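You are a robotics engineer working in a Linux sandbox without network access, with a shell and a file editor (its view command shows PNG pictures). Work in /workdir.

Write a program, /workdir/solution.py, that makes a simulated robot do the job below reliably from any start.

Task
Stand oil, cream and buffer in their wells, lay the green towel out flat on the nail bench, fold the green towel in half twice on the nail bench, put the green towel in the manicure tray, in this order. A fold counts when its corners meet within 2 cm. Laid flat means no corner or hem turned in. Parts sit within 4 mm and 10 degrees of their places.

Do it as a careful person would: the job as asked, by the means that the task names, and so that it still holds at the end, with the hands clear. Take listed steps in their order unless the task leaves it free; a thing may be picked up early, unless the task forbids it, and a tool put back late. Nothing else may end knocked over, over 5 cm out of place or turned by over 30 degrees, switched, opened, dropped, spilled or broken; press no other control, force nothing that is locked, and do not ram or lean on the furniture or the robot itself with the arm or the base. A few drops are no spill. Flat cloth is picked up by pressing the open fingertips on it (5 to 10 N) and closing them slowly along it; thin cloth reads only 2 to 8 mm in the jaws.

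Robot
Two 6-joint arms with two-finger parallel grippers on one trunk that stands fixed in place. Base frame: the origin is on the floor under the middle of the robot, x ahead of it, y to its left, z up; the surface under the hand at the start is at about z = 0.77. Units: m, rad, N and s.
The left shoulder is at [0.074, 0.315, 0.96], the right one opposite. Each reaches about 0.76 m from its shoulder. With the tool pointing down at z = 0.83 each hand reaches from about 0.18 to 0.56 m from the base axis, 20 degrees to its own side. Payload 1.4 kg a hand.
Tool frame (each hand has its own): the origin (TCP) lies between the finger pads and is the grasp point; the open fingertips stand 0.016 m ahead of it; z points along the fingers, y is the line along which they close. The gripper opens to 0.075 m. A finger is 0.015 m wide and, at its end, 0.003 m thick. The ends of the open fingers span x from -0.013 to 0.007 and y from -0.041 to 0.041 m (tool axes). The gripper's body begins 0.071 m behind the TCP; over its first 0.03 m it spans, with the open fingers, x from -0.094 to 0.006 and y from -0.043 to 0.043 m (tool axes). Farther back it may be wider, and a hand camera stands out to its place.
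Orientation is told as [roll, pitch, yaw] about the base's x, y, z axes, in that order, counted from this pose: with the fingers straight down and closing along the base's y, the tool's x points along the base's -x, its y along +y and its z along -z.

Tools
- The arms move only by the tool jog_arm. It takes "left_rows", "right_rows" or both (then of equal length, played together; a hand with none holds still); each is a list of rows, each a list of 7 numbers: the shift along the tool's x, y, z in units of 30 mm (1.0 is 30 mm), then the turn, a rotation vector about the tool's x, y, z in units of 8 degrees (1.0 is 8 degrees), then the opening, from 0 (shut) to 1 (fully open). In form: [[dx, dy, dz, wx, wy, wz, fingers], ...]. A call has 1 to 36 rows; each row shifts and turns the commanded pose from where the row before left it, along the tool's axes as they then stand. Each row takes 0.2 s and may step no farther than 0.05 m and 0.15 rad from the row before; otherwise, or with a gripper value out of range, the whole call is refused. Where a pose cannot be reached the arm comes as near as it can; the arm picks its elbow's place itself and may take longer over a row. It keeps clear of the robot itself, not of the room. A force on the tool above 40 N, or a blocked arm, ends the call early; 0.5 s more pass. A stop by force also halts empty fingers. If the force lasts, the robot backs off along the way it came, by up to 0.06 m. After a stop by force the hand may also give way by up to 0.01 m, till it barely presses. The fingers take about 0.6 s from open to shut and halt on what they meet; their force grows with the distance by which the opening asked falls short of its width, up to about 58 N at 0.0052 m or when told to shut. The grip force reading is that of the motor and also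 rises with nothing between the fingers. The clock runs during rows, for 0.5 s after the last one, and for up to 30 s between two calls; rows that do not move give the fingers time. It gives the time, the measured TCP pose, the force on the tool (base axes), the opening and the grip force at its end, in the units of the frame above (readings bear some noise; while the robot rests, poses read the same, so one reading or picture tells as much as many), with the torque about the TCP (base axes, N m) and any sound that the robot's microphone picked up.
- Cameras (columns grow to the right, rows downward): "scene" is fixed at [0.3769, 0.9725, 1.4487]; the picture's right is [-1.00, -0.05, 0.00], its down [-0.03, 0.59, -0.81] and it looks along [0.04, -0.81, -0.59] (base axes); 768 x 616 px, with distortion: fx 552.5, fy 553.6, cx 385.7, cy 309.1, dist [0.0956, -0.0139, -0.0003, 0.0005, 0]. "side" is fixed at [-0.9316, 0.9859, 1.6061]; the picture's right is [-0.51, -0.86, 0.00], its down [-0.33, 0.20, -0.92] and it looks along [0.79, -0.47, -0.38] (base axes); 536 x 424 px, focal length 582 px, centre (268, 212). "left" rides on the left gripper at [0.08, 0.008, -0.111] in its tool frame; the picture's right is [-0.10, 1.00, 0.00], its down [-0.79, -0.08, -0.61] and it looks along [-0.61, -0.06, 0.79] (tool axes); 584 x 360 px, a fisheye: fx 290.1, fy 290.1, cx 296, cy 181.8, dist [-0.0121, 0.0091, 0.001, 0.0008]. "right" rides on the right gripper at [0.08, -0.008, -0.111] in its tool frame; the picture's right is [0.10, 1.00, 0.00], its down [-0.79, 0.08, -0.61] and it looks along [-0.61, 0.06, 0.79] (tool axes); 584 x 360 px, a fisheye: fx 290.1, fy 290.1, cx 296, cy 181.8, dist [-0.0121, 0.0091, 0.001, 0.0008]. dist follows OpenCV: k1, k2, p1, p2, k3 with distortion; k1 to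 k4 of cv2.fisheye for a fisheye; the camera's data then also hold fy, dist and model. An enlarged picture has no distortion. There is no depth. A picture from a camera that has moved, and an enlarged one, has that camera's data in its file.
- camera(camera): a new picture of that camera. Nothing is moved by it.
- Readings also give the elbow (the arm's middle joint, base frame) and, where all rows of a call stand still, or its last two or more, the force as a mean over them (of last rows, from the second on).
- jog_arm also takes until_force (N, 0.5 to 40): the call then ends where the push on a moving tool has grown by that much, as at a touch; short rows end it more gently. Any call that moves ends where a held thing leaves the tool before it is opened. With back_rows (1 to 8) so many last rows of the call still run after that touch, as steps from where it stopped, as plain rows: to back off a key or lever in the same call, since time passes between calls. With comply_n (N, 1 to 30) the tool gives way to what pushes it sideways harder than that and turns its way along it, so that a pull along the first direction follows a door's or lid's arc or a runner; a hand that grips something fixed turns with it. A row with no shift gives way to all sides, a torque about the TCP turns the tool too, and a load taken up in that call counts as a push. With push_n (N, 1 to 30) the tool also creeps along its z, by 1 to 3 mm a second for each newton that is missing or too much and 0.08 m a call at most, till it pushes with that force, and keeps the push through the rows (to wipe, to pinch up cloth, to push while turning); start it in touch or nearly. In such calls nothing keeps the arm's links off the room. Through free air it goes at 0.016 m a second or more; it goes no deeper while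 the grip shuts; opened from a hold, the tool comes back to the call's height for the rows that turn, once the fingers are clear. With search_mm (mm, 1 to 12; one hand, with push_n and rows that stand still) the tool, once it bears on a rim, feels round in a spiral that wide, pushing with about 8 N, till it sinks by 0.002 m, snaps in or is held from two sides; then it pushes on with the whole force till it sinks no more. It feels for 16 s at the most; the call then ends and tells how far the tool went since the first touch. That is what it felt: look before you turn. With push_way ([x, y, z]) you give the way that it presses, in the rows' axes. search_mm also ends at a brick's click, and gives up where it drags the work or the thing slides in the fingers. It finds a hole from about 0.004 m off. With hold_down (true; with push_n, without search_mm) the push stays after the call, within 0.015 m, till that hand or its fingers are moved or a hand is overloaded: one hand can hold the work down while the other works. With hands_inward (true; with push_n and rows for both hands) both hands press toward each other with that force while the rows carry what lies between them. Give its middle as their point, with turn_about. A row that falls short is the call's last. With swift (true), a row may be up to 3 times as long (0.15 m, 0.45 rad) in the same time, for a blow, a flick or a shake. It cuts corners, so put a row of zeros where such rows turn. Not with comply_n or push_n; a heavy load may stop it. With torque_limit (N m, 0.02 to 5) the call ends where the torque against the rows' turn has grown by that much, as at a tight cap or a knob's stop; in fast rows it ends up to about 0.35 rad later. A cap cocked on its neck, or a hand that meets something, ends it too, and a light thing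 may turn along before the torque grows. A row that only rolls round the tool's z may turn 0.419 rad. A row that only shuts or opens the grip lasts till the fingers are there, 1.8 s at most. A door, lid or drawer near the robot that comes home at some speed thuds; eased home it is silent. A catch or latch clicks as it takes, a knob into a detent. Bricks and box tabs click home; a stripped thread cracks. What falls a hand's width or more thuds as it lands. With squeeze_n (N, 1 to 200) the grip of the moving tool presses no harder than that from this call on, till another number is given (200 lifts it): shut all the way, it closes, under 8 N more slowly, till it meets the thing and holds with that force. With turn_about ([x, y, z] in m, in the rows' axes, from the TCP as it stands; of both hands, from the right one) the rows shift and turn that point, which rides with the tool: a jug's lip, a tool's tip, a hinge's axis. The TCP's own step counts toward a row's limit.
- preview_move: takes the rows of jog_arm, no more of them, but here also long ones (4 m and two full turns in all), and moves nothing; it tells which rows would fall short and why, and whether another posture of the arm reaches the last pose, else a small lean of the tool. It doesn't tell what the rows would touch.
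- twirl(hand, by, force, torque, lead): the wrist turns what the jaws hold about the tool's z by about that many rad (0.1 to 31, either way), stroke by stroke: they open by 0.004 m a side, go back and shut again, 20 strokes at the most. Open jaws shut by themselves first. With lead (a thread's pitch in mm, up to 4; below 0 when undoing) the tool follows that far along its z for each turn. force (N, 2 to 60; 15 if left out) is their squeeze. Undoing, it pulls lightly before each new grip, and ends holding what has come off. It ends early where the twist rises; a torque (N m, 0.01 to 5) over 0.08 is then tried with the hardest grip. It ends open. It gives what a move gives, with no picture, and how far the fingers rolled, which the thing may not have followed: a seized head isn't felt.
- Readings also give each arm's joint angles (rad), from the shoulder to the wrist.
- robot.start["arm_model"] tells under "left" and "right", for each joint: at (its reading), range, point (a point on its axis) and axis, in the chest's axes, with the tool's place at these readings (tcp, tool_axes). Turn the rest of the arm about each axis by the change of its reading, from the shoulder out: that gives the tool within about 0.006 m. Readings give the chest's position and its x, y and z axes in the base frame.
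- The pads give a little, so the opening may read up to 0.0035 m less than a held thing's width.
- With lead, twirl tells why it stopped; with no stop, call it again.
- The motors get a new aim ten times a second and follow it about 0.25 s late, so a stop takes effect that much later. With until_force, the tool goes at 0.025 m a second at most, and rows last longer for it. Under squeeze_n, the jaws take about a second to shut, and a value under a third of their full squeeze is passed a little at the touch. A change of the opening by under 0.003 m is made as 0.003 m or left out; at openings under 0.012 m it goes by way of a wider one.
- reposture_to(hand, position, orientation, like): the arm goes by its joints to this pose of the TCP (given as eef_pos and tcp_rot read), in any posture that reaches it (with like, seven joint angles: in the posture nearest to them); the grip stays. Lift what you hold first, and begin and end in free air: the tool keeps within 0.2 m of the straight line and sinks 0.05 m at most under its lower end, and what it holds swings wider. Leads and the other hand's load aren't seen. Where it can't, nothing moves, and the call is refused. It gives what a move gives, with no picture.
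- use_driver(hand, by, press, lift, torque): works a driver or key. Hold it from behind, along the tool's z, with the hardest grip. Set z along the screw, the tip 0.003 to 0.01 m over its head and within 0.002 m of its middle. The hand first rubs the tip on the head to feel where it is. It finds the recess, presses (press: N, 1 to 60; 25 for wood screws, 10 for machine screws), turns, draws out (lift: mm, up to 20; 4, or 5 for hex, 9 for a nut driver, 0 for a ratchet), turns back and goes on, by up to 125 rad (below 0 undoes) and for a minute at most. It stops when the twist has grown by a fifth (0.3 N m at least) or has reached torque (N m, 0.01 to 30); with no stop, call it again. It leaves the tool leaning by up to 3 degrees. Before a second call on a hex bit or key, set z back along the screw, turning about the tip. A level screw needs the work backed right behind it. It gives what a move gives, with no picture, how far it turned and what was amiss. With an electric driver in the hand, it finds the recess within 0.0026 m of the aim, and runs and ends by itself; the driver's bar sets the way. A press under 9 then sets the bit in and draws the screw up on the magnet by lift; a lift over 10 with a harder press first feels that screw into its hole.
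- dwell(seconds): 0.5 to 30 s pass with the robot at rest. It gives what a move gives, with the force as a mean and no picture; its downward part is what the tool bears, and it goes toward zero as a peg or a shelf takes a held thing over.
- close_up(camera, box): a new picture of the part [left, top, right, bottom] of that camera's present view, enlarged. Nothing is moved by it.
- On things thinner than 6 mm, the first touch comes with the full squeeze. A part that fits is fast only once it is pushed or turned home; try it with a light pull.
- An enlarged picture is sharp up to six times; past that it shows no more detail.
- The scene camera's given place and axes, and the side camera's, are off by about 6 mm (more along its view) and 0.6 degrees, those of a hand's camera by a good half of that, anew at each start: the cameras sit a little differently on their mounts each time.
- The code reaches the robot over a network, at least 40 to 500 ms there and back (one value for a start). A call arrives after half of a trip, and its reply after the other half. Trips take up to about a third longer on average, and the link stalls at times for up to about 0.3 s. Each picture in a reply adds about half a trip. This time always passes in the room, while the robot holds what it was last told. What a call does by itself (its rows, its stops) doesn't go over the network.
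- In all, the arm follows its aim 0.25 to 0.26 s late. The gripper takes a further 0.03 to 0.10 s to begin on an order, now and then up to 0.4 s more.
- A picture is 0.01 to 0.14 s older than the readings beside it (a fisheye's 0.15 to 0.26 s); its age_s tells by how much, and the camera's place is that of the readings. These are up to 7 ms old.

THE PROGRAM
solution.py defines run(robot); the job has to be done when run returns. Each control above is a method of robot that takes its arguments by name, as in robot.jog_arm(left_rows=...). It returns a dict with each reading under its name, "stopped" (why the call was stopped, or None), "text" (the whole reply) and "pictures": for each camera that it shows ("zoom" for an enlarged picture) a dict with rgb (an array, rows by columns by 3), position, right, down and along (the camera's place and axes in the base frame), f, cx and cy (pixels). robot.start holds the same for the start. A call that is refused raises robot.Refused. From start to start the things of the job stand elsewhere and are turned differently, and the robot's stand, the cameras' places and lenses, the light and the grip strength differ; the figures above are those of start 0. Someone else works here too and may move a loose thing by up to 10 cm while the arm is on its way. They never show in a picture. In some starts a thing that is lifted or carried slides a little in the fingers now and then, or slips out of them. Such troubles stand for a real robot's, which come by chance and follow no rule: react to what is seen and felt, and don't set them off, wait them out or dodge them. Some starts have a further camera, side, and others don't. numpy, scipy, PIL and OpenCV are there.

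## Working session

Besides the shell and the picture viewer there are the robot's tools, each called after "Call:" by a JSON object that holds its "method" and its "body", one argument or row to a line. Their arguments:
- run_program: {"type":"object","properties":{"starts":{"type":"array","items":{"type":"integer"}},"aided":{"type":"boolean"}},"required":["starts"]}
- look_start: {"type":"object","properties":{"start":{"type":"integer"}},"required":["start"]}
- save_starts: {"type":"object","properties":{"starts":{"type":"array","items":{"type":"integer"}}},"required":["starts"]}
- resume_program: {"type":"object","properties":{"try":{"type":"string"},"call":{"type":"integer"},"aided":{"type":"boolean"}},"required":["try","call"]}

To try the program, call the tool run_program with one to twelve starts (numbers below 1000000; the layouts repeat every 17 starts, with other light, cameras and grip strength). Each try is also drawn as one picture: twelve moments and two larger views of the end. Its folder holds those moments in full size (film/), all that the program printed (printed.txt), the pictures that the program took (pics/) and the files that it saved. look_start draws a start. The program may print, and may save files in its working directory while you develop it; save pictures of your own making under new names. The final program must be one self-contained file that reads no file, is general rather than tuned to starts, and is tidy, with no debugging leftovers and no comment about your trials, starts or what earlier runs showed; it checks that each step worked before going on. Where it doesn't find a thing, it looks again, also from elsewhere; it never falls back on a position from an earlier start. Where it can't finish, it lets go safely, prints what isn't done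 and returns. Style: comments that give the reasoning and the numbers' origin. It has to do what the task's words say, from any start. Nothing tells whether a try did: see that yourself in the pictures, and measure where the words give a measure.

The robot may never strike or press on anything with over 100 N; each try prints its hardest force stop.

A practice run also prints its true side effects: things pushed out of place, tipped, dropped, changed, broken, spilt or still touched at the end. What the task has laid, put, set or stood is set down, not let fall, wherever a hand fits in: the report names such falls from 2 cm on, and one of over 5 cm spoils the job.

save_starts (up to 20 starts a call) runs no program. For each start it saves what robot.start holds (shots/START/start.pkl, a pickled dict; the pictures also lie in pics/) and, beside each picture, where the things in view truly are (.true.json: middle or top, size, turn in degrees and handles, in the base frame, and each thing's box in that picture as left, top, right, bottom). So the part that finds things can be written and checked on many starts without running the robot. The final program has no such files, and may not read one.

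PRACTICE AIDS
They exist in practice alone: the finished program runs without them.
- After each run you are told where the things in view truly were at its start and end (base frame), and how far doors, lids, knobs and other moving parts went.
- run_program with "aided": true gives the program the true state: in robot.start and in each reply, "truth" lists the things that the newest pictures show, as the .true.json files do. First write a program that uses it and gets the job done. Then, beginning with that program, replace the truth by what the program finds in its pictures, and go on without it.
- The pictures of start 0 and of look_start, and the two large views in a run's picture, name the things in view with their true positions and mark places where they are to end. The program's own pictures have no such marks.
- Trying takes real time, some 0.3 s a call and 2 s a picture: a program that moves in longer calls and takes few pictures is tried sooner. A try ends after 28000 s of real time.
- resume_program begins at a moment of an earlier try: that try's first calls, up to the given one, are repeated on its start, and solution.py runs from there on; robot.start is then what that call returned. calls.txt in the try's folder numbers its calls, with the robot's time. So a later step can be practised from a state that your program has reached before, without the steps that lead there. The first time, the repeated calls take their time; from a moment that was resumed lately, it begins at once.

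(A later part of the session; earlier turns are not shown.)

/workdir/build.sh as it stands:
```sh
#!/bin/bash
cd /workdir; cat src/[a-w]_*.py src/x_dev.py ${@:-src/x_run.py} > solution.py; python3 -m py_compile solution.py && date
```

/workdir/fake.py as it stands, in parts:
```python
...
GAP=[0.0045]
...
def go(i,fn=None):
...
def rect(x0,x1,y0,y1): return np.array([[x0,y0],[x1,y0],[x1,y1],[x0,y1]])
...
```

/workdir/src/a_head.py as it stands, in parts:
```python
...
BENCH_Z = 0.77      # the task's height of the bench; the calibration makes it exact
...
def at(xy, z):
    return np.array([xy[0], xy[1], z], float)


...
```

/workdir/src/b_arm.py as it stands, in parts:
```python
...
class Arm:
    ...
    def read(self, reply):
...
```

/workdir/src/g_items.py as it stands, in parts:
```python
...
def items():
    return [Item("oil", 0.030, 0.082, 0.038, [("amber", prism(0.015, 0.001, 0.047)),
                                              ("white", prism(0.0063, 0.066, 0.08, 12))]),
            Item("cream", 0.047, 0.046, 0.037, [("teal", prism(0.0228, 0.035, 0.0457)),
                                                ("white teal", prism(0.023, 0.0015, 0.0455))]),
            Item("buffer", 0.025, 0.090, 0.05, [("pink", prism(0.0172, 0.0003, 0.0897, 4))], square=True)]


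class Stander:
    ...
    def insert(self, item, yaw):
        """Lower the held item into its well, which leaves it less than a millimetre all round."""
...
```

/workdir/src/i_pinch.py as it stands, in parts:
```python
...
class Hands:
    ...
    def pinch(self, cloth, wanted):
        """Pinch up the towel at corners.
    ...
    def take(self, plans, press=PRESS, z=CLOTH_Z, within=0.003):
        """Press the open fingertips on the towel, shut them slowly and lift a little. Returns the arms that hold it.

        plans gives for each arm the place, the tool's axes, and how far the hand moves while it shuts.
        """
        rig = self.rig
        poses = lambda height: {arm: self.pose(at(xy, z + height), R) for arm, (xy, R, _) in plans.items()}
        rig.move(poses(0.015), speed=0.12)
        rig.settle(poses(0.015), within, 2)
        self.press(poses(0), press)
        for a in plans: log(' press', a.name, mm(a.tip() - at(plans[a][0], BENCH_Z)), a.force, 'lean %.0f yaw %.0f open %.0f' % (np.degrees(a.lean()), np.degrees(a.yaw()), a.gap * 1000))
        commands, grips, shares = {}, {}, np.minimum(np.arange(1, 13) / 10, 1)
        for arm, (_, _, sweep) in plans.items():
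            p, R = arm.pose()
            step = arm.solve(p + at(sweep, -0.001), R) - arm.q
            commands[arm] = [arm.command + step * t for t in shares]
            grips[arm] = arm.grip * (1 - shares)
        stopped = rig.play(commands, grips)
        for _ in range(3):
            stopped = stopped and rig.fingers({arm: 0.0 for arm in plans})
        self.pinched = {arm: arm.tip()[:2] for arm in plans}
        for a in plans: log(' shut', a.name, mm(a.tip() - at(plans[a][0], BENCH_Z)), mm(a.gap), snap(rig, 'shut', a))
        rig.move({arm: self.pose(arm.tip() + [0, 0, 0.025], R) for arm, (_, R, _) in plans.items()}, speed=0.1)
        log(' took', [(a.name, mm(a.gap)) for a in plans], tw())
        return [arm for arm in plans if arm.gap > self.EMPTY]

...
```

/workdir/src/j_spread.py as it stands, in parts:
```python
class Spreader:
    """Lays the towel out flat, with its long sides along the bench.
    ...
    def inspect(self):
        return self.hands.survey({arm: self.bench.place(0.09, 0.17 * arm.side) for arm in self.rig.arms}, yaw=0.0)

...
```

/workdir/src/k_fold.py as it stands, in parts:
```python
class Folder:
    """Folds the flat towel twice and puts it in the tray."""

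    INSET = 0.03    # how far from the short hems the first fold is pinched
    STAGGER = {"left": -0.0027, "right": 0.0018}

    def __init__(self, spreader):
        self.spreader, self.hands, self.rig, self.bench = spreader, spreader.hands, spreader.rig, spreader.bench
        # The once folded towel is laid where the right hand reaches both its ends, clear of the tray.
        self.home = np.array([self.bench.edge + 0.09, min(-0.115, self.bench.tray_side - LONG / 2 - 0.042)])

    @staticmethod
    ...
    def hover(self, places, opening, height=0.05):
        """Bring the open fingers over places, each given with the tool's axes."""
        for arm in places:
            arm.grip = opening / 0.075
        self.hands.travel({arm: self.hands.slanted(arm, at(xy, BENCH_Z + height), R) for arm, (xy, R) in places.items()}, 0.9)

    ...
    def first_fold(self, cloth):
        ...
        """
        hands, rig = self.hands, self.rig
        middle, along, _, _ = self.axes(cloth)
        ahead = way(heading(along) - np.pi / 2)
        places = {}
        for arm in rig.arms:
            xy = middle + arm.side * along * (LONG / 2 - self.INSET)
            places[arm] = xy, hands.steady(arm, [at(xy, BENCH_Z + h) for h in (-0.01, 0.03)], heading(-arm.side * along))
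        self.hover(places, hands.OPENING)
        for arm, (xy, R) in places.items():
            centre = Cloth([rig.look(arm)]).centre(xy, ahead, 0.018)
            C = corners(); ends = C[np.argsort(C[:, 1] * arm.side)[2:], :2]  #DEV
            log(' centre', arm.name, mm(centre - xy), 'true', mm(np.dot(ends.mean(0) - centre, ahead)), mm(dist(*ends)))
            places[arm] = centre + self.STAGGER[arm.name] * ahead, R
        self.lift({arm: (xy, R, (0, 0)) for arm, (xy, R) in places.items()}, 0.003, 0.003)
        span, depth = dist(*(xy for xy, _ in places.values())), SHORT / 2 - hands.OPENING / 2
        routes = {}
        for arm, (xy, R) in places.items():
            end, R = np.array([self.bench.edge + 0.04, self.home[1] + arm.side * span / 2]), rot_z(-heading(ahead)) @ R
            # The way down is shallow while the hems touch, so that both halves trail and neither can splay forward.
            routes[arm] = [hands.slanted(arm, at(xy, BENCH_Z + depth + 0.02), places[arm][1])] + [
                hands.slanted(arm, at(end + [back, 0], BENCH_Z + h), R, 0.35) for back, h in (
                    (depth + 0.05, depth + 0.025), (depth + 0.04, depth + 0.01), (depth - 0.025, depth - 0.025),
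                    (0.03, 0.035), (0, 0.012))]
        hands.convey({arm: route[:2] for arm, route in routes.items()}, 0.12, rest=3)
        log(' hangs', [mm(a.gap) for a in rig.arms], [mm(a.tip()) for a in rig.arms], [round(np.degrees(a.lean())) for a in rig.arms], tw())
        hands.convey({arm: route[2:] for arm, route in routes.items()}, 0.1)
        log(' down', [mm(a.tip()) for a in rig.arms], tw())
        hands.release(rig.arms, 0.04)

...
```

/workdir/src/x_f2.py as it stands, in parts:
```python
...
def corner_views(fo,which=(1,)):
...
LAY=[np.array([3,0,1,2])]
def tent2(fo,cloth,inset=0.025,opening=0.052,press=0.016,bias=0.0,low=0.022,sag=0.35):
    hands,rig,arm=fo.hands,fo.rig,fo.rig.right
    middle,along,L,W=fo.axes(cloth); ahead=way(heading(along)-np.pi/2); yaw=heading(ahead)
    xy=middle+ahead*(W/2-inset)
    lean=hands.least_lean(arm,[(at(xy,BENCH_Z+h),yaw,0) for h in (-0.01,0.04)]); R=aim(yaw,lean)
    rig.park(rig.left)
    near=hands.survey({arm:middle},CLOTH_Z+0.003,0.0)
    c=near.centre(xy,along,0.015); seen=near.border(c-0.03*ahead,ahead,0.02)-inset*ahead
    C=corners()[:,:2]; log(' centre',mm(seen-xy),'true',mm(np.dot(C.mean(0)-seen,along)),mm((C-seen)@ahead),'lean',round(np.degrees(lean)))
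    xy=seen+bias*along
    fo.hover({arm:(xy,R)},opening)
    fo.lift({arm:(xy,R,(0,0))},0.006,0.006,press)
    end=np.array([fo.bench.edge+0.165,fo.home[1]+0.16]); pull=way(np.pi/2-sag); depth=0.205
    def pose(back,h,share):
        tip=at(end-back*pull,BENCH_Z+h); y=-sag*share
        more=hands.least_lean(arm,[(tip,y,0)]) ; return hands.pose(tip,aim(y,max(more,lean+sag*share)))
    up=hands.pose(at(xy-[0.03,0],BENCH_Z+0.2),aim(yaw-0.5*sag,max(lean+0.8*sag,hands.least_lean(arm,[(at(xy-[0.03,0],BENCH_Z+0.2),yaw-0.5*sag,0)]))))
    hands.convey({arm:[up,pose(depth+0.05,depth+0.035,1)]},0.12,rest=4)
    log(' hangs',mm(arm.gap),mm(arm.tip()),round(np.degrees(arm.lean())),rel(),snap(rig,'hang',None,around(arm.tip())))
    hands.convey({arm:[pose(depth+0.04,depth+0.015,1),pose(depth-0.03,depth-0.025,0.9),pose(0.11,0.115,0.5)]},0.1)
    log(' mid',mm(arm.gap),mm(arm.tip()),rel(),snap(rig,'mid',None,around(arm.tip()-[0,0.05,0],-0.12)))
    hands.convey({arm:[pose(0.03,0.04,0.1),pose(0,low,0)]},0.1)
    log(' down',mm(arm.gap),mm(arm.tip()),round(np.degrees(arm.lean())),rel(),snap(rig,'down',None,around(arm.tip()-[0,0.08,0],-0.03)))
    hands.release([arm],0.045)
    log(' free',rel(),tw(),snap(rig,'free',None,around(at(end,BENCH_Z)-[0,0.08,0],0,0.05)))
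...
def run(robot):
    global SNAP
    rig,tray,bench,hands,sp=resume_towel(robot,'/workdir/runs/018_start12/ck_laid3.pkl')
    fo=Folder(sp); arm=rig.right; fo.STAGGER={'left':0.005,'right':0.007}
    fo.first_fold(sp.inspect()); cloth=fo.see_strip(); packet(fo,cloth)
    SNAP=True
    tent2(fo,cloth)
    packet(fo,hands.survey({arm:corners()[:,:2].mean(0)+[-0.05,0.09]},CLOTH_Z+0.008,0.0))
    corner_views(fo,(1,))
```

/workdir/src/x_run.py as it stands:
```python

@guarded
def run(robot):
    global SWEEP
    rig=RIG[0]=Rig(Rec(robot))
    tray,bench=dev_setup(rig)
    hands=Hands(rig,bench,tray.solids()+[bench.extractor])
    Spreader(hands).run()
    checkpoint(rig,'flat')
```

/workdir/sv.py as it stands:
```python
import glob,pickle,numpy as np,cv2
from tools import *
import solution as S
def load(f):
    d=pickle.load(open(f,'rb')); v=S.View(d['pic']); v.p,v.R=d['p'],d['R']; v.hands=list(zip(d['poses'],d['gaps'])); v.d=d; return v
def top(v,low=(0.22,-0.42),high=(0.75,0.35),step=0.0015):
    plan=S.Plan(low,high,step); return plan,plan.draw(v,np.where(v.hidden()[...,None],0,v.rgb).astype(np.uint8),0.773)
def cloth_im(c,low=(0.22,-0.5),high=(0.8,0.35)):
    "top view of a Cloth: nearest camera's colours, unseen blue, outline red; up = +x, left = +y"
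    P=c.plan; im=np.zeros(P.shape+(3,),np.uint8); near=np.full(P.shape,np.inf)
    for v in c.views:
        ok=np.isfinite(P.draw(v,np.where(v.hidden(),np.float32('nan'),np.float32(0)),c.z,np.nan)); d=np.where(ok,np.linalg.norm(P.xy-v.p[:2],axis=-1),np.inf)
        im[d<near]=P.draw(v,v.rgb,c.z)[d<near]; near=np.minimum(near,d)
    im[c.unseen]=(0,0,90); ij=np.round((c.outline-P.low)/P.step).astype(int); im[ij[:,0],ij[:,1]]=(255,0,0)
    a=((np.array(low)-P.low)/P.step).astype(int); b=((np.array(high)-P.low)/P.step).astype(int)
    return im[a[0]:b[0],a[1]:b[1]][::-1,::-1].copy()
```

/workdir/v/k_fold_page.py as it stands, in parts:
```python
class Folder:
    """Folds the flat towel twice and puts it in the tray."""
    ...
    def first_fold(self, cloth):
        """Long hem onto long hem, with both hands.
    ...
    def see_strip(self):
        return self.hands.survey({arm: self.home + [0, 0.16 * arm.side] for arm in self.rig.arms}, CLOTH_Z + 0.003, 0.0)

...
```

```bash
cd /workdir && cat > /tmp/t2.py <<'E'
import sys; sys.path.insert(0,'/workdir')
import fake, solution as S, numpy as np
def f(fk,h):
    fake.GAP[0]=0.008
    sp=S.Spreader(h); fo=S.Folder(sp); arm=h.rig.right; x,y=fo.home
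    S.corners=lambda rig=None: np.array([[x+.07,y-.2,.773],[x+.07,y-.2,.777],[x+.07,y-.2,.781],[x+.07,y-.18,.79]])
    fo.first_fold(sp.inspect())
    fk.poly=fake.rect(x-0.07,x+0.07,y-0.207,y+0.207); c=fo.see_strip(); S.tent2(fo,c)
    S.corner_views(fo,(1,)); print(open('log.txt').read()[-1500:])
fake.go(12,f)
E
python3 /tmp/t2.py | cut -c1-200
```

```text
op 0.844
  18.7    1 #11  hangs [np.float64(8.0), np.float64(8.0)] [array([557.7,  55. , 907.1]), array([ 558.2, -284.9,  906.8])] [22, 20] [[517, -315, 3], [517, -315, 7], [517, -315, 11], [517, -295, 20]] op
  21.8    1 #12  down [array([397.2,  54.4, 781.5]), array([ 397. , -285. ,  781.9])] [[517, -315, 3], [517, -315, 7], [517, -315, 11], [517, -295, 20]] open 0.24 top 0.844
  36.9    1 #20  centre [-1.5  0. ] true -195.2 [27.5 27.5 27.5 27.5] lean 0
  45.7    1 #26  press right [-2.4 -0.9  3. ] [0 0 0] lean 0 yaw -0 open 52
  48.8    1 #27  shut right [-2.4 -0.9  3. ] 8.0 
  50.3    1 #28  took [('right', np.float64(8.0))] [[517, -315, 3], [517, -315, 7], [517, -315, 11], [517, -295, 20]] open 0.24 top 0.844
  54.2    1 #29  hangs 8.0 [ 434.1 -192.7 1010.4] 20 ([[0, -20, -17], [0, -20, -13], [0, -20, -9]], 'base', array([ 517., -295.,  790.]), 'max 26') 
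  57.1    1 #30  mid 8.0 [483.8 -58.6 885. ] ([[0, -20, -17], [0, -20, -13], [0, -20, -9]], 'base', array([ 517., -295.,  790.]), 'max 26') 
  59.6    1 #31  down 8.0 [521.5  45.1 792.1] 26 ([[0, -20, -17], [0, -20, -13], [0, -20, -9]], 'base', array([ 517., -295.,  790.]), 'max 26') 
  62.8    1 #33  free ([[0, -20, -17], [0, -20, -13], [0, -20, -9]], 'base', array([ 517., -295.,  790.]), 'max 26') [[517, -315, 3], [517, -315, 7], [517, -315, 11], [517, -295, 20]] open 0.24 top 0.
  67.9    1 #35 corners ([[0, -20, -17], [0, -20, -13], [0, -20, -9]], 'base', array([ 517., -295.,  790.]), 'max 26')

 clear (np.float64(0.022566304670964085), 'right', (np.float64(0.13), np.float64(-0.14), np.float64(0.04))) time 68
```

```bash
cd /workdir && sed -i 's/end=np.array(\[fo.bench.edge+0.165,fo.home\[1\]+0.16\])/end=np.array([fo.bench.edge+0.145,fo.home[1]+0.08])/' src/x_f2.py && ./build.sh src/x_f2.py && python3 /tmp/t2.py | cut -c1-100 | tail -8
```

```text
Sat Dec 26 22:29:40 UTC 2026
  50.3    1 #28  took [('right', np.float64(8.0))] [[517, -315, 3], [517, -315, 7], [517, -315, 11],
  54.8    1 #29  hangs 8.0 [ 413.9 -273.4 1010.5] 20 ([[0, -20, -17], [0, -20, -13], [0, -20, -9]], 
  57.7    1 #30  mid 8.0 [ 463.3 -139.   884.7] ([[0, -20, -17], [0, -20, -13], [0, -20, -9]], 'base
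  60.2    1 #31  down 8.0 [501.5 -35.  792.2] 8 ([[0, -20, -17], [0, -20, -13], [0, -20, -9]], 'base
  63.4    1 #33  free ([[0, -20, -17], [0, -20, -13], [0, -20, -9]], 'base', array([ 517., -295.,  7
  68.9    1 #35 corners ([[0, -20, -17], [0, -20, -13], [0, -20, -9]], 'base', array([ 517., -295., 

 clear (np.float64(0.022566304670964085), 'right', (np.float64(0.13), np.float64(-0.14), np.float64(
```

Call:
{"method": "resume_program", "body": {
  "try": "018_start12",
  "call": 130,
  "aided": true
}}

```text
start 12: the program ran to its end; ended at 376 s after 33 calls; force stops 0; side effects: wj towel is still touched; picture: runs/028_start12/film.png
truly, at the start (base frame, m): manicure tray middle [0.517, 0.395, 0.781], turned -90.0 degrees; cuticle oil middle [0.457, 0.32, 0.817], turned -80.0 degrees; hand cream middle [0.472, 0.465, 0.799], turned -105.0 degrees; nail buffer middle [0.442, 0.39, 0.821], turned -78.0 degrees; green towel middle [0.471, -0.302, 0.796], its own corners [[0.513, -0.245, 0.773], [0.363, -0.262, 0.773], [0.385, -0.25, 0.81], [0.585, -0.409, 0.791]], 24% lying open; nail bench top [0.572, 0.065, 0.77], turned -90.0 degrees; manicure tray top [0.487, 0.395, 0.776], turned -90.0 degrees
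truly, at the end (base frame, m): manicure tray middle [0.517, 0.395, 0.781], turned -90.0 degrees; cuticle oil middle [0.457, 0.32, 0.817], turned -80.0 degrees; hand cream middle [0.472, 0.465, 0.799], turned -105.0 degrees; nail buffer middle [0.442, 0.39, 0.821], turned -78.0 degrees; green towel middle [0.455, -0.105, 0.779], its own corners [[0.517, 0.093, 0.773], [0.48, -0.292, 0.773], [0.511, -0.297, 0.792], [0.517, 0.072, 0.779]], 46% lying open; nail bench top [0.572, 0.065, 0.77], turned -90.0 degrees; manicure tray top [0.487, 0.395, 0.776], turned -90.0 degrees; dust extractor drawer middle [0.661, -0.305, 0.789], slid to -0.0 (shut 0.0, open 0.16); dust filter middle [0.672, -0.305, 0.798], turned -90.0 degrees; worn gel swatch middle [0.692, -0.305, 0.847], turned -90.0 degrees; shine block middle [0.832, -0.105, 0.783], turned -86.0 degrees; dust extractor middle [0.692, -0.335, 0.807], turned -90.0 degrees; dust extractor switch middle [0.581, -0.44, 0.799], turned to -18.0 degrees (shut -18.0, open 18.0); dull acrylic swatch middle [0.842, -0.025, 0.777], turned -90.0 degrees; painted swatch middle [0.842, 0.065, 0.777], turned -90.0 degrees
truly, parts that move: dust extractor drawer slides from 0 (shut) to 160 (open) mm: -0 at the start, -0 to -0 on the way, -0 at the end; dust extractor switch turns from -18 (shut) to 18 (open) degrees: -18 at the start, -18 to -18 on the way, -18 at the end; make-up mirror switch turns from -18 (shut) to 18 (open) degrees: -18 at the start, -18 to -18 on the way, -18 at the end
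trouble the towel does not come up in the fingers
```

```bash
cd /workdir; cut -c1-230 runs/028_start12/log.txt; ls runs/028_start12; cat big.py tv.py
```

```text
 299.6    4 #130 cached
 299.6    4 #130 bench edge -4.4 middle -37.0 mirror -3.9 gauge -0.1
 306.2   26 #135  centre left [-3.8 -0. ] true 2.2 272.4
 306.2   32 #136  centre right [-7.4 -0.1] true 6.6 264.1
 315.4   55 #142  press left [ 2.1 -0.2 -0.4] [-0.3 -0.5  7.9] lean 0 yaw -89 open 48
 315.4   55 #142  press right [ 0.8  1.  -2.4] [0.5 1.  7.1] lean 1 yaw -270 open 48
 325.1  101 #143  shut left [ 3.   0.7 -0.1] 5.6 
 325.1  101 #143  shut right [ 6.   0.2 -2.6] 3.6 
 326.6  109 #144  took [('left', np.float64(5.3)), ('right', np.float64(3.6))] [[386, 245, 3], [379, -166, 3], [609, -166, 3], [598, 246, 3]] open 0.86 top 0.809
 330.4  129 #145  hangs [np.float64(5.3), np.float64(3.6)] [array([552.3,  51.5, 913.2]), array([ 547.7, -285.2,  897.4])] [21, 18] [[549, 94, 25], [501, -312, 3], [549, -316, 28], [571, 89, 43]] open 0.20 top 0.932
 333.6  147 #146  down [array([391.1,  58.6, 780.9]), array([ 395.1, -281. ,  784.4])] [[509, 103, 3], [469, -306, 3], [492, -313, 25], [502, 90, 9]] open 0.45 top 0.802
 347.9  199 #151 packet [ 449.4 -110. ] [424.7 136.3] turn -2 [[509, 103, 3], [469, -306, 3], [493, -314, 24], [503, 90, 9]] open 0.48 top 0.805
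 347.9  199 #151 pairs 03:[6, 13, -6] 12:[-24, 8, -21] max 418
 355.8  213 #154  centre [-6.8 12.9] true -7.5 [15.3 -8.  16.3  9.8] lean 0
 365.4  239 #160  press right [-1.  -0.4  0.6] [4.  1.2 8.4] lean 0 yaw -2 open 52
 373.6  292 #162  shut right [-1.2 -1.1  0.1] 6.2 
 375.6  303 #163  took [('right', np.float64(5.6))] [[516, 94, 3], [478, -291, 3], [509, -296, 22], [516, 73, 9]] open 0.46 top 0.811
 375.6  303 #163 TROUBLE the towel does not come up in the fingers ['tent2', 'lift']
 375.6  303 #163 end
calls.txt
film
film.png
log.txt
pics
printed.txt
s001_survey.pkl
s002_survey.pkl
s003_first_fold.pkl
s004_first_fold.pkl
s005_survey.pkl
s006_survey.pkl
s007_survey.pkl
s008_shut.pkl
solution.py
"big.py cols width file...: raw pictures, larger"
import sys
from sv import *
ims=[]; W=int(sys.argv[2])
for pat in sys.argv[3:]:
  for f in sorted(glob.glob('runs/'+pat+'*.pkl')):
    v=load(f); t=v.d['towel']; z=W/v.rgb.shape[1]; im=cv2.resize(v.rgb,None,fx=z,fy=z,interpolation=cv2.INTER_AREA if z<1 else cv2.INTER_CUBIC)
    if t:
        C=np.array(t['own_corners'])@v.d['gauge'][0].T+v.d['gauge'][1]
        for k,q in enumerate(v.project(C)*z): cv2.putText(im,str(k),(int(q[0])-3,int(q[1])+4),0,0.4,(255,0,0),1)
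    cv2.putText(im,f[5:-4],(4,14),0,0.45,(255,255,0),1); ims.append(im[:int(W*0.85)])
save(grid(ims,int(sys.argv[1])),'a.png'); print(len(ims))
"tv.py RUN start regex [step]: big top views of the bench's middle"
import sys,re
from sv import *
run,starts,pat=sys.argv[1:4]; ims=[]; step=float(sys.argv[4]) if len(sys.argv)>4 else 0.0007
for n in starts.split(','):
    for f in sorted(glob.glob(f'runs/{run}_start{n}/s[0-9]*.pkl')):
        if not re.search(pat,f.split('/')[-1]): continue
        v=load(f); t=v.d['towel']; C=np.array(t['own_corners'])@v.d['gauge'][0].T+v.d['gauge'][1]
        c=C.mean(0); P=S.Plan((C[:,0].min()-0.05,c[1]-0.27),(C[:,0].min()+0.30,c[1]+0.27),step)
        im=P.draw(v,v.rgb,0.776)[::-1,::-1].copy(); uv=(np.array(P.shape)-1-(C[:,:2]-P.low)/P.step)[:,::-1]
        for k,q in enumerate(uv): cv2.circle(im,(int(q[0]),int(q[1])),2,(255,0,0),-1); cv2.putText(im,str(k),(int(q[0])+3,int(q[1])+4),0,0.4,(255,0,0),1)
        cv2.putText(im,n+' '+f.split('/')[-1][:-4]+' '+v.d['cam'][0],(4,14),0,0.5,(255,255,0),1); ims.append(im)
save(grid(ims,2 if step<0.001 else 3 if step<0.0013 else 4),'a.png'); print(len(ims))
```

```bash
cd /workdir && python3 big.py 2 760 '028_start12/s003' '028_start12/s004' '028_start12/s005' '028_start12/s006' '028_start12/s007' '028_start12/s008'
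```

```text
6
```

View /workdir/v/a.png

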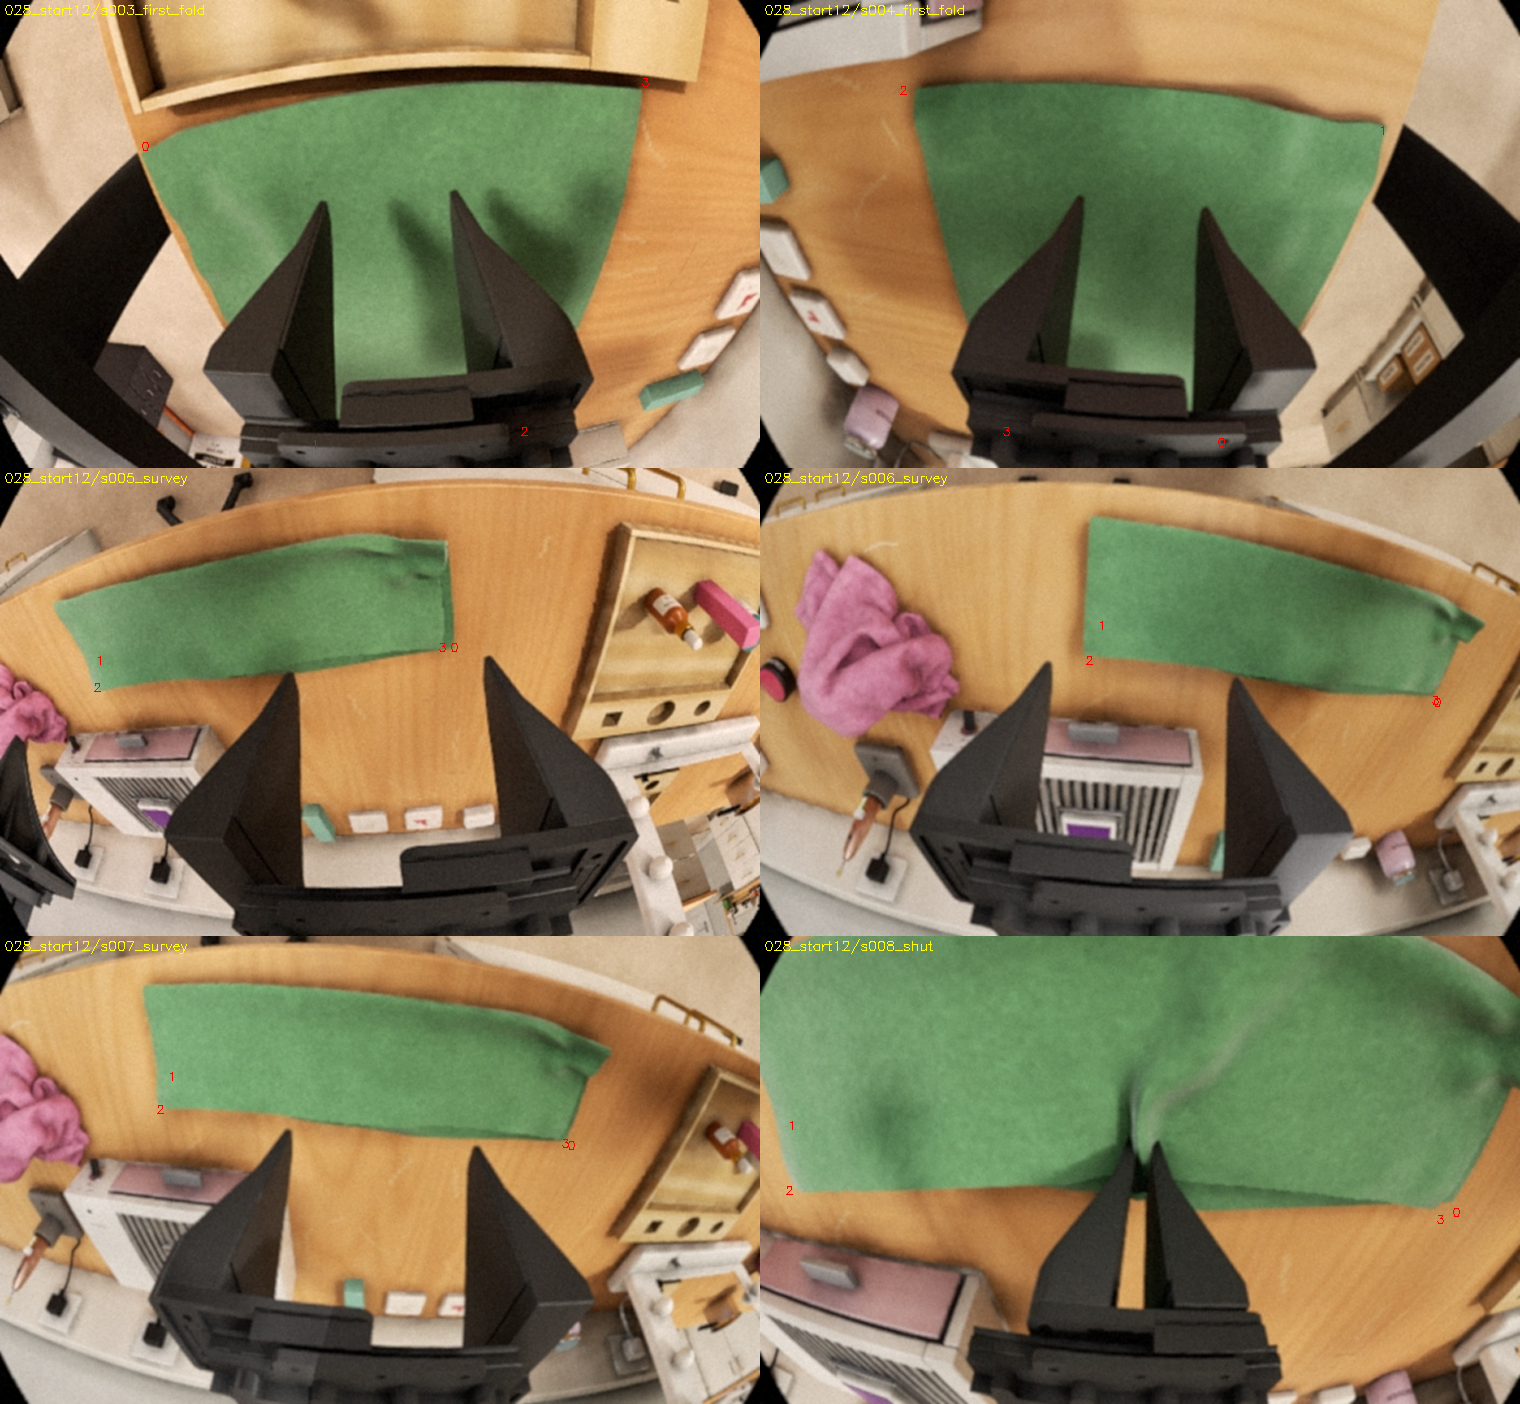

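View /workdir/runs/028_start12/film.png

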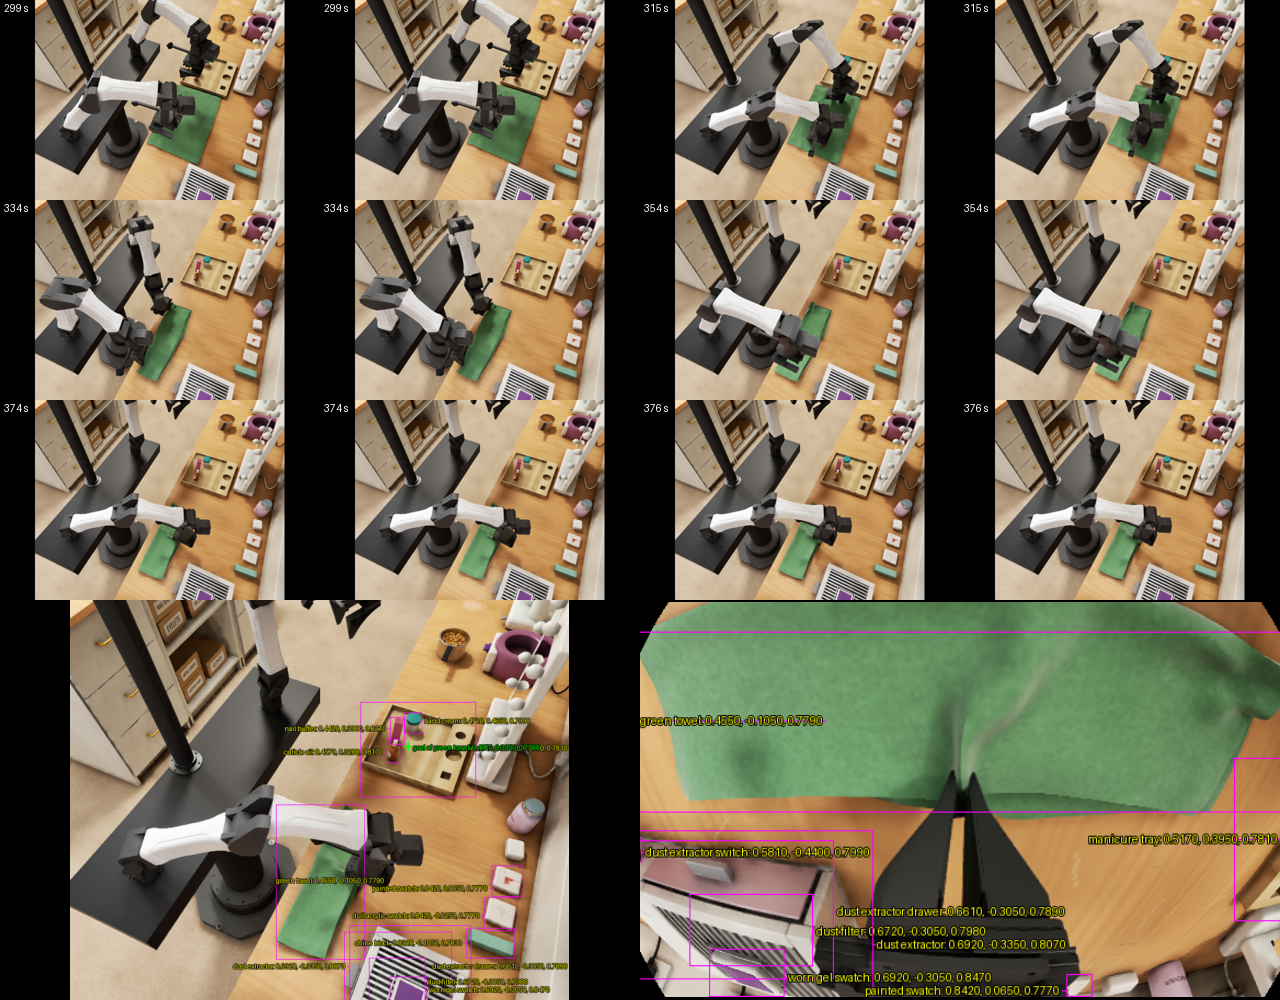

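```bash
cd /workdir
python3 - <<'E'
import re
p='src/k_fold.py'; s=open(p).read()
s=s.replace("self.hover(places, hands.OPENING)\n        for arm, (xy, R) in places.items():\n            centre","self.hover(places, self.OPENING)\n        for arm, (xy, R) in places.items():\n            centre")
s=s.replace("SHORT / 2 - hands.OPENING / 2","SHORT / 2 - self.OPENING / 2")
s=s.replace("    INSET = 0.03 ","    OPENING = 0.06\n    INSET = 0.03 ")
s=s.replace("at(xy, BENCH_Z + depth + 0.02)","at(xy, BENCH_Z + depth + 0.045)")
s=s.replace("(depth + 0.05, depth + 0.025), (depth + 0.04, depth + 0.01), (depth - 0.025, depth - 0.025),","(depth + 0.08, depth + 0.05), (depth + 0.075, depth + 0.035), (depth - 0.025, depth - 0.025),")
open(p,'w').write(s)
p='src/i_pinch.py'; s=open(p).read()
s=s.replace("commands, grips, shares = {}, {}, np.minimum(np.arange(1, 13) / 10, 1)","""# Rows that only shut the fingers wait for them by themselves; after rows that also move, they need time.
        waits = 3 if any(np.any(sweep) for _, _, sweep in plans.values()) else 1
        commands, grips, shares = {}, {}, np.r_[np.linspace(0.1, 0.8, 8), np.ones(waits)]""")
open(p,'w').write(s)
E
sed -i "s/inset=0.025,opening=0.052/inset=0.03,opening=0.06/; s/{'left':0.005,'right':0.007}/{'left':0.004,'right':0.007}/; s/fo.lift({arm:(xy,R,(0,0))},0.006,0.006,press)/fo.lift({arm:(xy,R,(0,0))},0.006,0.002,press)/" src/x_f2.py && ./build.sh src/x_f2.py && python3 /tmp/t2.py | cut -c1-100 | tail -8
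```

```text
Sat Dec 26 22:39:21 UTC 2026
  49.5    1 #28  took [('right', np.float64(8.0))] [[517, -315, 3], [517, -315, 7], [517, -315, 11],
  54.0    1 #29  hangs 8.0 [ 414.2 -273.6 1010.6] 20 ([[0, -20, -17], [0, -20, -13], [0, -20, -9]], 
  56.9    1 #30  mid 8.0 [ 464.  -138.8  885.1] ([[0, -20, -17], [0, -20, -13], [0, -20, -9]], 'base
  59.4    1 #31  down 8.0 [501.8 -34.9 792.5] 9 ([[0, -20, -17], [0, -20, -13], [0, -20, -9]], 'base
  62.6    1 #33  free ([[0, -20, -17], [0, -20, -13], [0, -20, -9]], 'base', array([ 517., -295.,  7
  68.1    1 #35 corners ([[0, -20, -17], [0, -20, -13], [0, -20, -9]], 'base', array([ 517., -295., 

 clear (np.float64(0.02156119029830773), 'right', (np.float64(0.13), np.float64(-0.14), np.float64(0
```

Call:
{"method": "resume_program", "body": {
  "try": "018_start12",
  "call": 130,
  "aided": true
}}

```text
start 12: the program ran to its end; ended at 388 s after 46 calls; force stops 0; side effects: none; picture: runs/029_start12/film.png
truly, at the start (base frame, m): manicure tray middle [0.517, 0.395, 0.781], turned -90.0 degrees; cuticle oil middle [0.457, 0.32, 0.817], turned -80.0 degrees; hand cream middle [0.472, 0.465, 0.799], turned -105.0 degrees; nail buffer middle [0.442, 0.39, 0.821], turned -78.0 degrees; green towel middle [0.471, -0.302, 0.796], its own corners [[0.513, -0.245, 0.773], [0.363, -0.262, 0.773], [0.385, -0.25, 0.81], [0.585, -0.409, 0.791]], 24% lying open; nail bench top [0.572, 0.065, 0.77], turned -90.0 degrees; manicure tray top [0.487, 0.395, 0.776], turned -90.0 degrees
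truly, at the end (base frame, m): manicure tray middle [0.517, 0.395, 0.781], turned -90.0 degrees; cuticle oil middle [0.457, 0.32, 0.817], turned -80.0 degrees; hand cream middle [0.472, 0.465, 0.799], turned -105.0 degrees; nail buffer middle [0.442, 0.39, 0.821], turned -78.0 degrees; green towel middle [0.466, -0.111, 0.783], its own corners [[0.523, -0.241, 0.773], [0.547, -0.178, 0.778], [0.542, -0.18, 0.785], [0.518, -0.21, 0.773]], 29% lying open; nail bench top [0.572, 0.065, 0.77], turned -90.0 degrees; manicure tray top [0.487, 0.395, 0.776], turned -90.0 degrees; dust extractor drawer middle [0.661, -0.305, 0.789], slid to -0.0 (shut 0.0, open 0.16); worn gel swatch middle [0.692, -0.305, 0.847], turned -90.0 degrees; dust filter middle [0.672, -0.305, 0.798], turned -90.0 degrees; dust extractor switch middle [0.581, -0.44, 0.799], turned to -18.0 degrees (shut -18.0, open 18.0); dust extractor middle [0.692, -0.335, 0.807], turned -90.0 degrees; pink t-shirt middle [0.509, -0.559, 0.803], its own corners (two of the hem, then the upper outer ends) [[0.5, -0.479, 0.771], [0.51, -0.551, 0.771], [0.409, -0.607, 0.771], [0.581, -0.503, 0.771]], the middle of its top edge [0.484, -0.644, 0.775], 20% lying open; shine block middle [0.832, -0.105, 0.783], turned -86.0 degrees; dust extractor cord middle [0.848, -0.416, 0.791]; nail drill switch middle [0.704, -0.615, 0.87], slid to -0.0 (shut 0.0, open 0.012)
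truly, parts that move: dust extractor drawer slides from 0 (shut) to 160 (open) mm: -0 at the start, -0 to -0 on the way, -0 at the end; dust extractor switch turns from -18 (shut) to 18 (open) degrees: -18 at the start, -18 to -18 on the way, -18 at the end; make-up mirror switch turns from -18 (shut) to 18 (open) degrees: -18 at the start, -18 to -18 on the way, -18 at the end; nail drill switch slides from 0 (shut) to 12 (open) mm: -0 at the start, -0 to -0 on the way, -0 at the end
```

```bash
cd /workdir; cut -c1-230 runs/029_start12/log.txt; ls runs/029_start12
```

```text
 299.6    4 #130 cached
 299.6    4 #130 bench edge -4.4 middle -37.0 mirror -3.9 gauge -0.1
 306.1   28 #135  centre left [-3. -0.] true 1.5 272.4
 306.1   35 #136  centre right [-7.7 -0.1] true 7.0 264.1
 315.4   57 #142  press left [ 0.6  0.2 -0.4] [ 0.4 -0.6  7.8] lean 0 yaw -90 open 60
 315.4   57 #142  press right [ 1.2 -0.8 -3.1] [1.7 1.4 6. ] lean 0 yaw -270 open 60
 324.3  109 #143  shut left [ 3.6  1.8 -1. ] 5.3 
 324.3  109 #143  shut right [ 5.3 -0.  -3.3] 4.8 
 325.9  118 #144  took [('left', np.float64(5.3)), ('right', np.float64(4.5))] [[406, 252, 3], [377, -161, 3], [607, -165, 3], [607, 247, 3]] open 0.84 top 0.817
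 329.9  145 #145  hangs [np.float64(5.0), np.float64(4.5)] [array([572.9,  52.6, 929.7]), array([ 575.2, -285. ,  917.3])] [27, 19] [[589, 103, 58], [560, -305, 9], [568, -313, 49], [610, 93, 66]] open 0.14 top 0.956
 333.4  166 #146  down [array([396.1,  55.5, 781.4]), array([ 395.5, -281.8,  784.8])] [[499, 106, 3], [525, -307, 6], [495, -317, 5], [506, 97, 6]] open 0.49 top 0.806
 342.7  196 #151 packet [ 451.6 -109.3] [423.8 147.7] turn -1 [[499, 106, 3], [526, -307, 6], [495, -317, 5], [506, 96, 6]] open 0.52 top 0.803
 342.7  196 #151 pairs 03:[-7, 10, -3] 12:[31, 10, 1] max 423
 350.6  212 #154  centre [ -6.4 -25.7] true 30.6 [ 6.7 39.8  9.  13.8] lean 0
 360.3  237 #160  press right [ 1.6 -0.8  0. ] [2.4 0.6 6.8] lean 0 yaw -1 open 60
 363.0  257 #162  shut right [ 1.4 -1.3 -0. ] 8.7 
 364.9  266 #163  took [('right', np.float64(8.7))] [[515, 86, 3], [544, -278, 6], [518, -287, 7], [522, 72, 7]] open 0.46 top 0.813
 369.2  296 #165  hangs 7.8 [ 408.  -273.4 1011.1] 20 ([[3, -21, -25], [-4, -31, 49], [-3, -33, 59]], 'base', array([ 492.4, -289.8,  833. ]), 'max 85') 
 372.6  317 #167  mid 7.8 [ 459.  -138.8  885.4] ([[4, -31, -1], [32, 31, 6], [29, 30, 12]], 'base', array([ 490.5, -249.8,  774. ]), 'max 68') 
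 375.5  335 #169  down 7.6 [493.5 -33.6 797.4] 7 ([[5, -31, 0], [29, 32, 5], [25, 31, 12]], 'base', array([ 516.6, -208.8,  773. ]), 'max 68') 
 379.2  352 #172  free ([[5, -31, 0], [29, 32, 5], [24, 30, 12]], 'base', array([ 516.6, -208.8,  773. ]), 'max 68') [[522, -240, 3], [546, -177, 8], [541, -179, 15], [517, -209, 3]] open 0.29 top 0.811 
 381.5  357 #174 packet [ 467.2 -119.2] [235.5 148.5] turn 0 [[522, -240, 3], [546, -177, 8], [541, -179, 15], [517, -209, 3]] open 0.29 top 0.811
 381.5  357 #174 pairs 03:[5, -31, 0] 12:[5, 2, -7] 01:[-24, -63, -5] 32:[-24, -30, -12] max 68
 387.6  370 #176 corners ([[5, -31, 0], [29, 32, 5], [24, 30, 12]], 'base', array([ 516.6, -208.8,  773. ]), 'max 68')
 387.6  370 #176 end
calls.txt
film
film.png
log.txt
pics
printed.txt
s001_survey.pkl
s002_survey.pkl
s003_first_fold.pkl
s004_first_fold.pkl
s005_survey.pkl
s006_survey.pkl
s007_survey.pkl
s008_shut.pkl
s009_hang.pkl
s010_mid.pkl
s011_down.pkl
s012_free.pkl
s013_survey.pkl
s014_corner.pkl
solution.py
```

```bash
cd /workdir && python3 big.py 3 520 '029_start12/s005' '029_start12/s006' '029_start12/s008' '029_start12/s009' '029_start12/s010' '029_start12/s011' '029_start12/s012' '029_start12/s013' '029_start12/s014'; for r in 021 022 023 024 026 027; do grep -E " shut | press " runs/${r}_*/log.txt | head -4 | cut -c17-70 | tr '\n' '|'; echo; done
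```

```text
9
  press left [ 1.3  1.1 -0.3] [-0.8  0.   7.5] lean 1 |  press right [ 0.4 -0.6 -3.3] [3.4 1.6 8.9] lean 0 ya|  shut left [ 2.2  2.2 -0.9] 5.3 |  shut right [ 0.8 -1.4 -3.7] 5.3 |
  press left [-1.4  1.3 -0.8] [ 2.1 -0.7  9.7] lean 0 |  press right [ 2.1 -0.1 -2.9] [2.7 0.7 7.2] lean 1 ya|  shut left [ 1.9  2.6 -1.2] 4.5 |  shut right [ 1.8 -0.4 -3.3] 4.8 |
  press left [-0.7  0.6 -0.7] [-1.8 -0.2  8.5] lean 0 |  press right [ 0.4 -0.1 -3.2] [1.7 1.5 7.4] lean 0 ya|  shut left [ 1.   1.2 -1.3] 5.0 |  shut right [ 1.2 -0.9 -3.6] 5.3 |
  press left [-1.1  0.9 -0.6] [-1.2  1.2  8. ] lean 0 |  press right [-0.1  0.3 -3.1] [3.2 2.2 7.6] lean 0 ya|  shut left [ 1.4  1.5 -1. ] 5.0 |  shut right [-0.  -1.2 -3.6] 5.3 |
  press left [-0.9 -0.1 -0.7] [ 1.  -0.7  8.7] lean 0 |  press right [ 0.5  0.2 -3.6] [3.5 0.9 8.3] lean 0 ya|  shut left [ 1.7  0.1 -1.2] 4.5 |  shut right [ 0.8 -0.1 -3.9] 5.0 |
  press left [ 1.4 -0.6 -0.6] [ 0.7 -0.2  8.2] lean 1 |  press right [-1.   0.9 -3.1] [3.6 0.4 7.7] lean 0 ya|  shut left [ 3.3  0.8 -1. ] 4.8 |  shut right [-0.6  0.7 -3.5] 5.0 |
```

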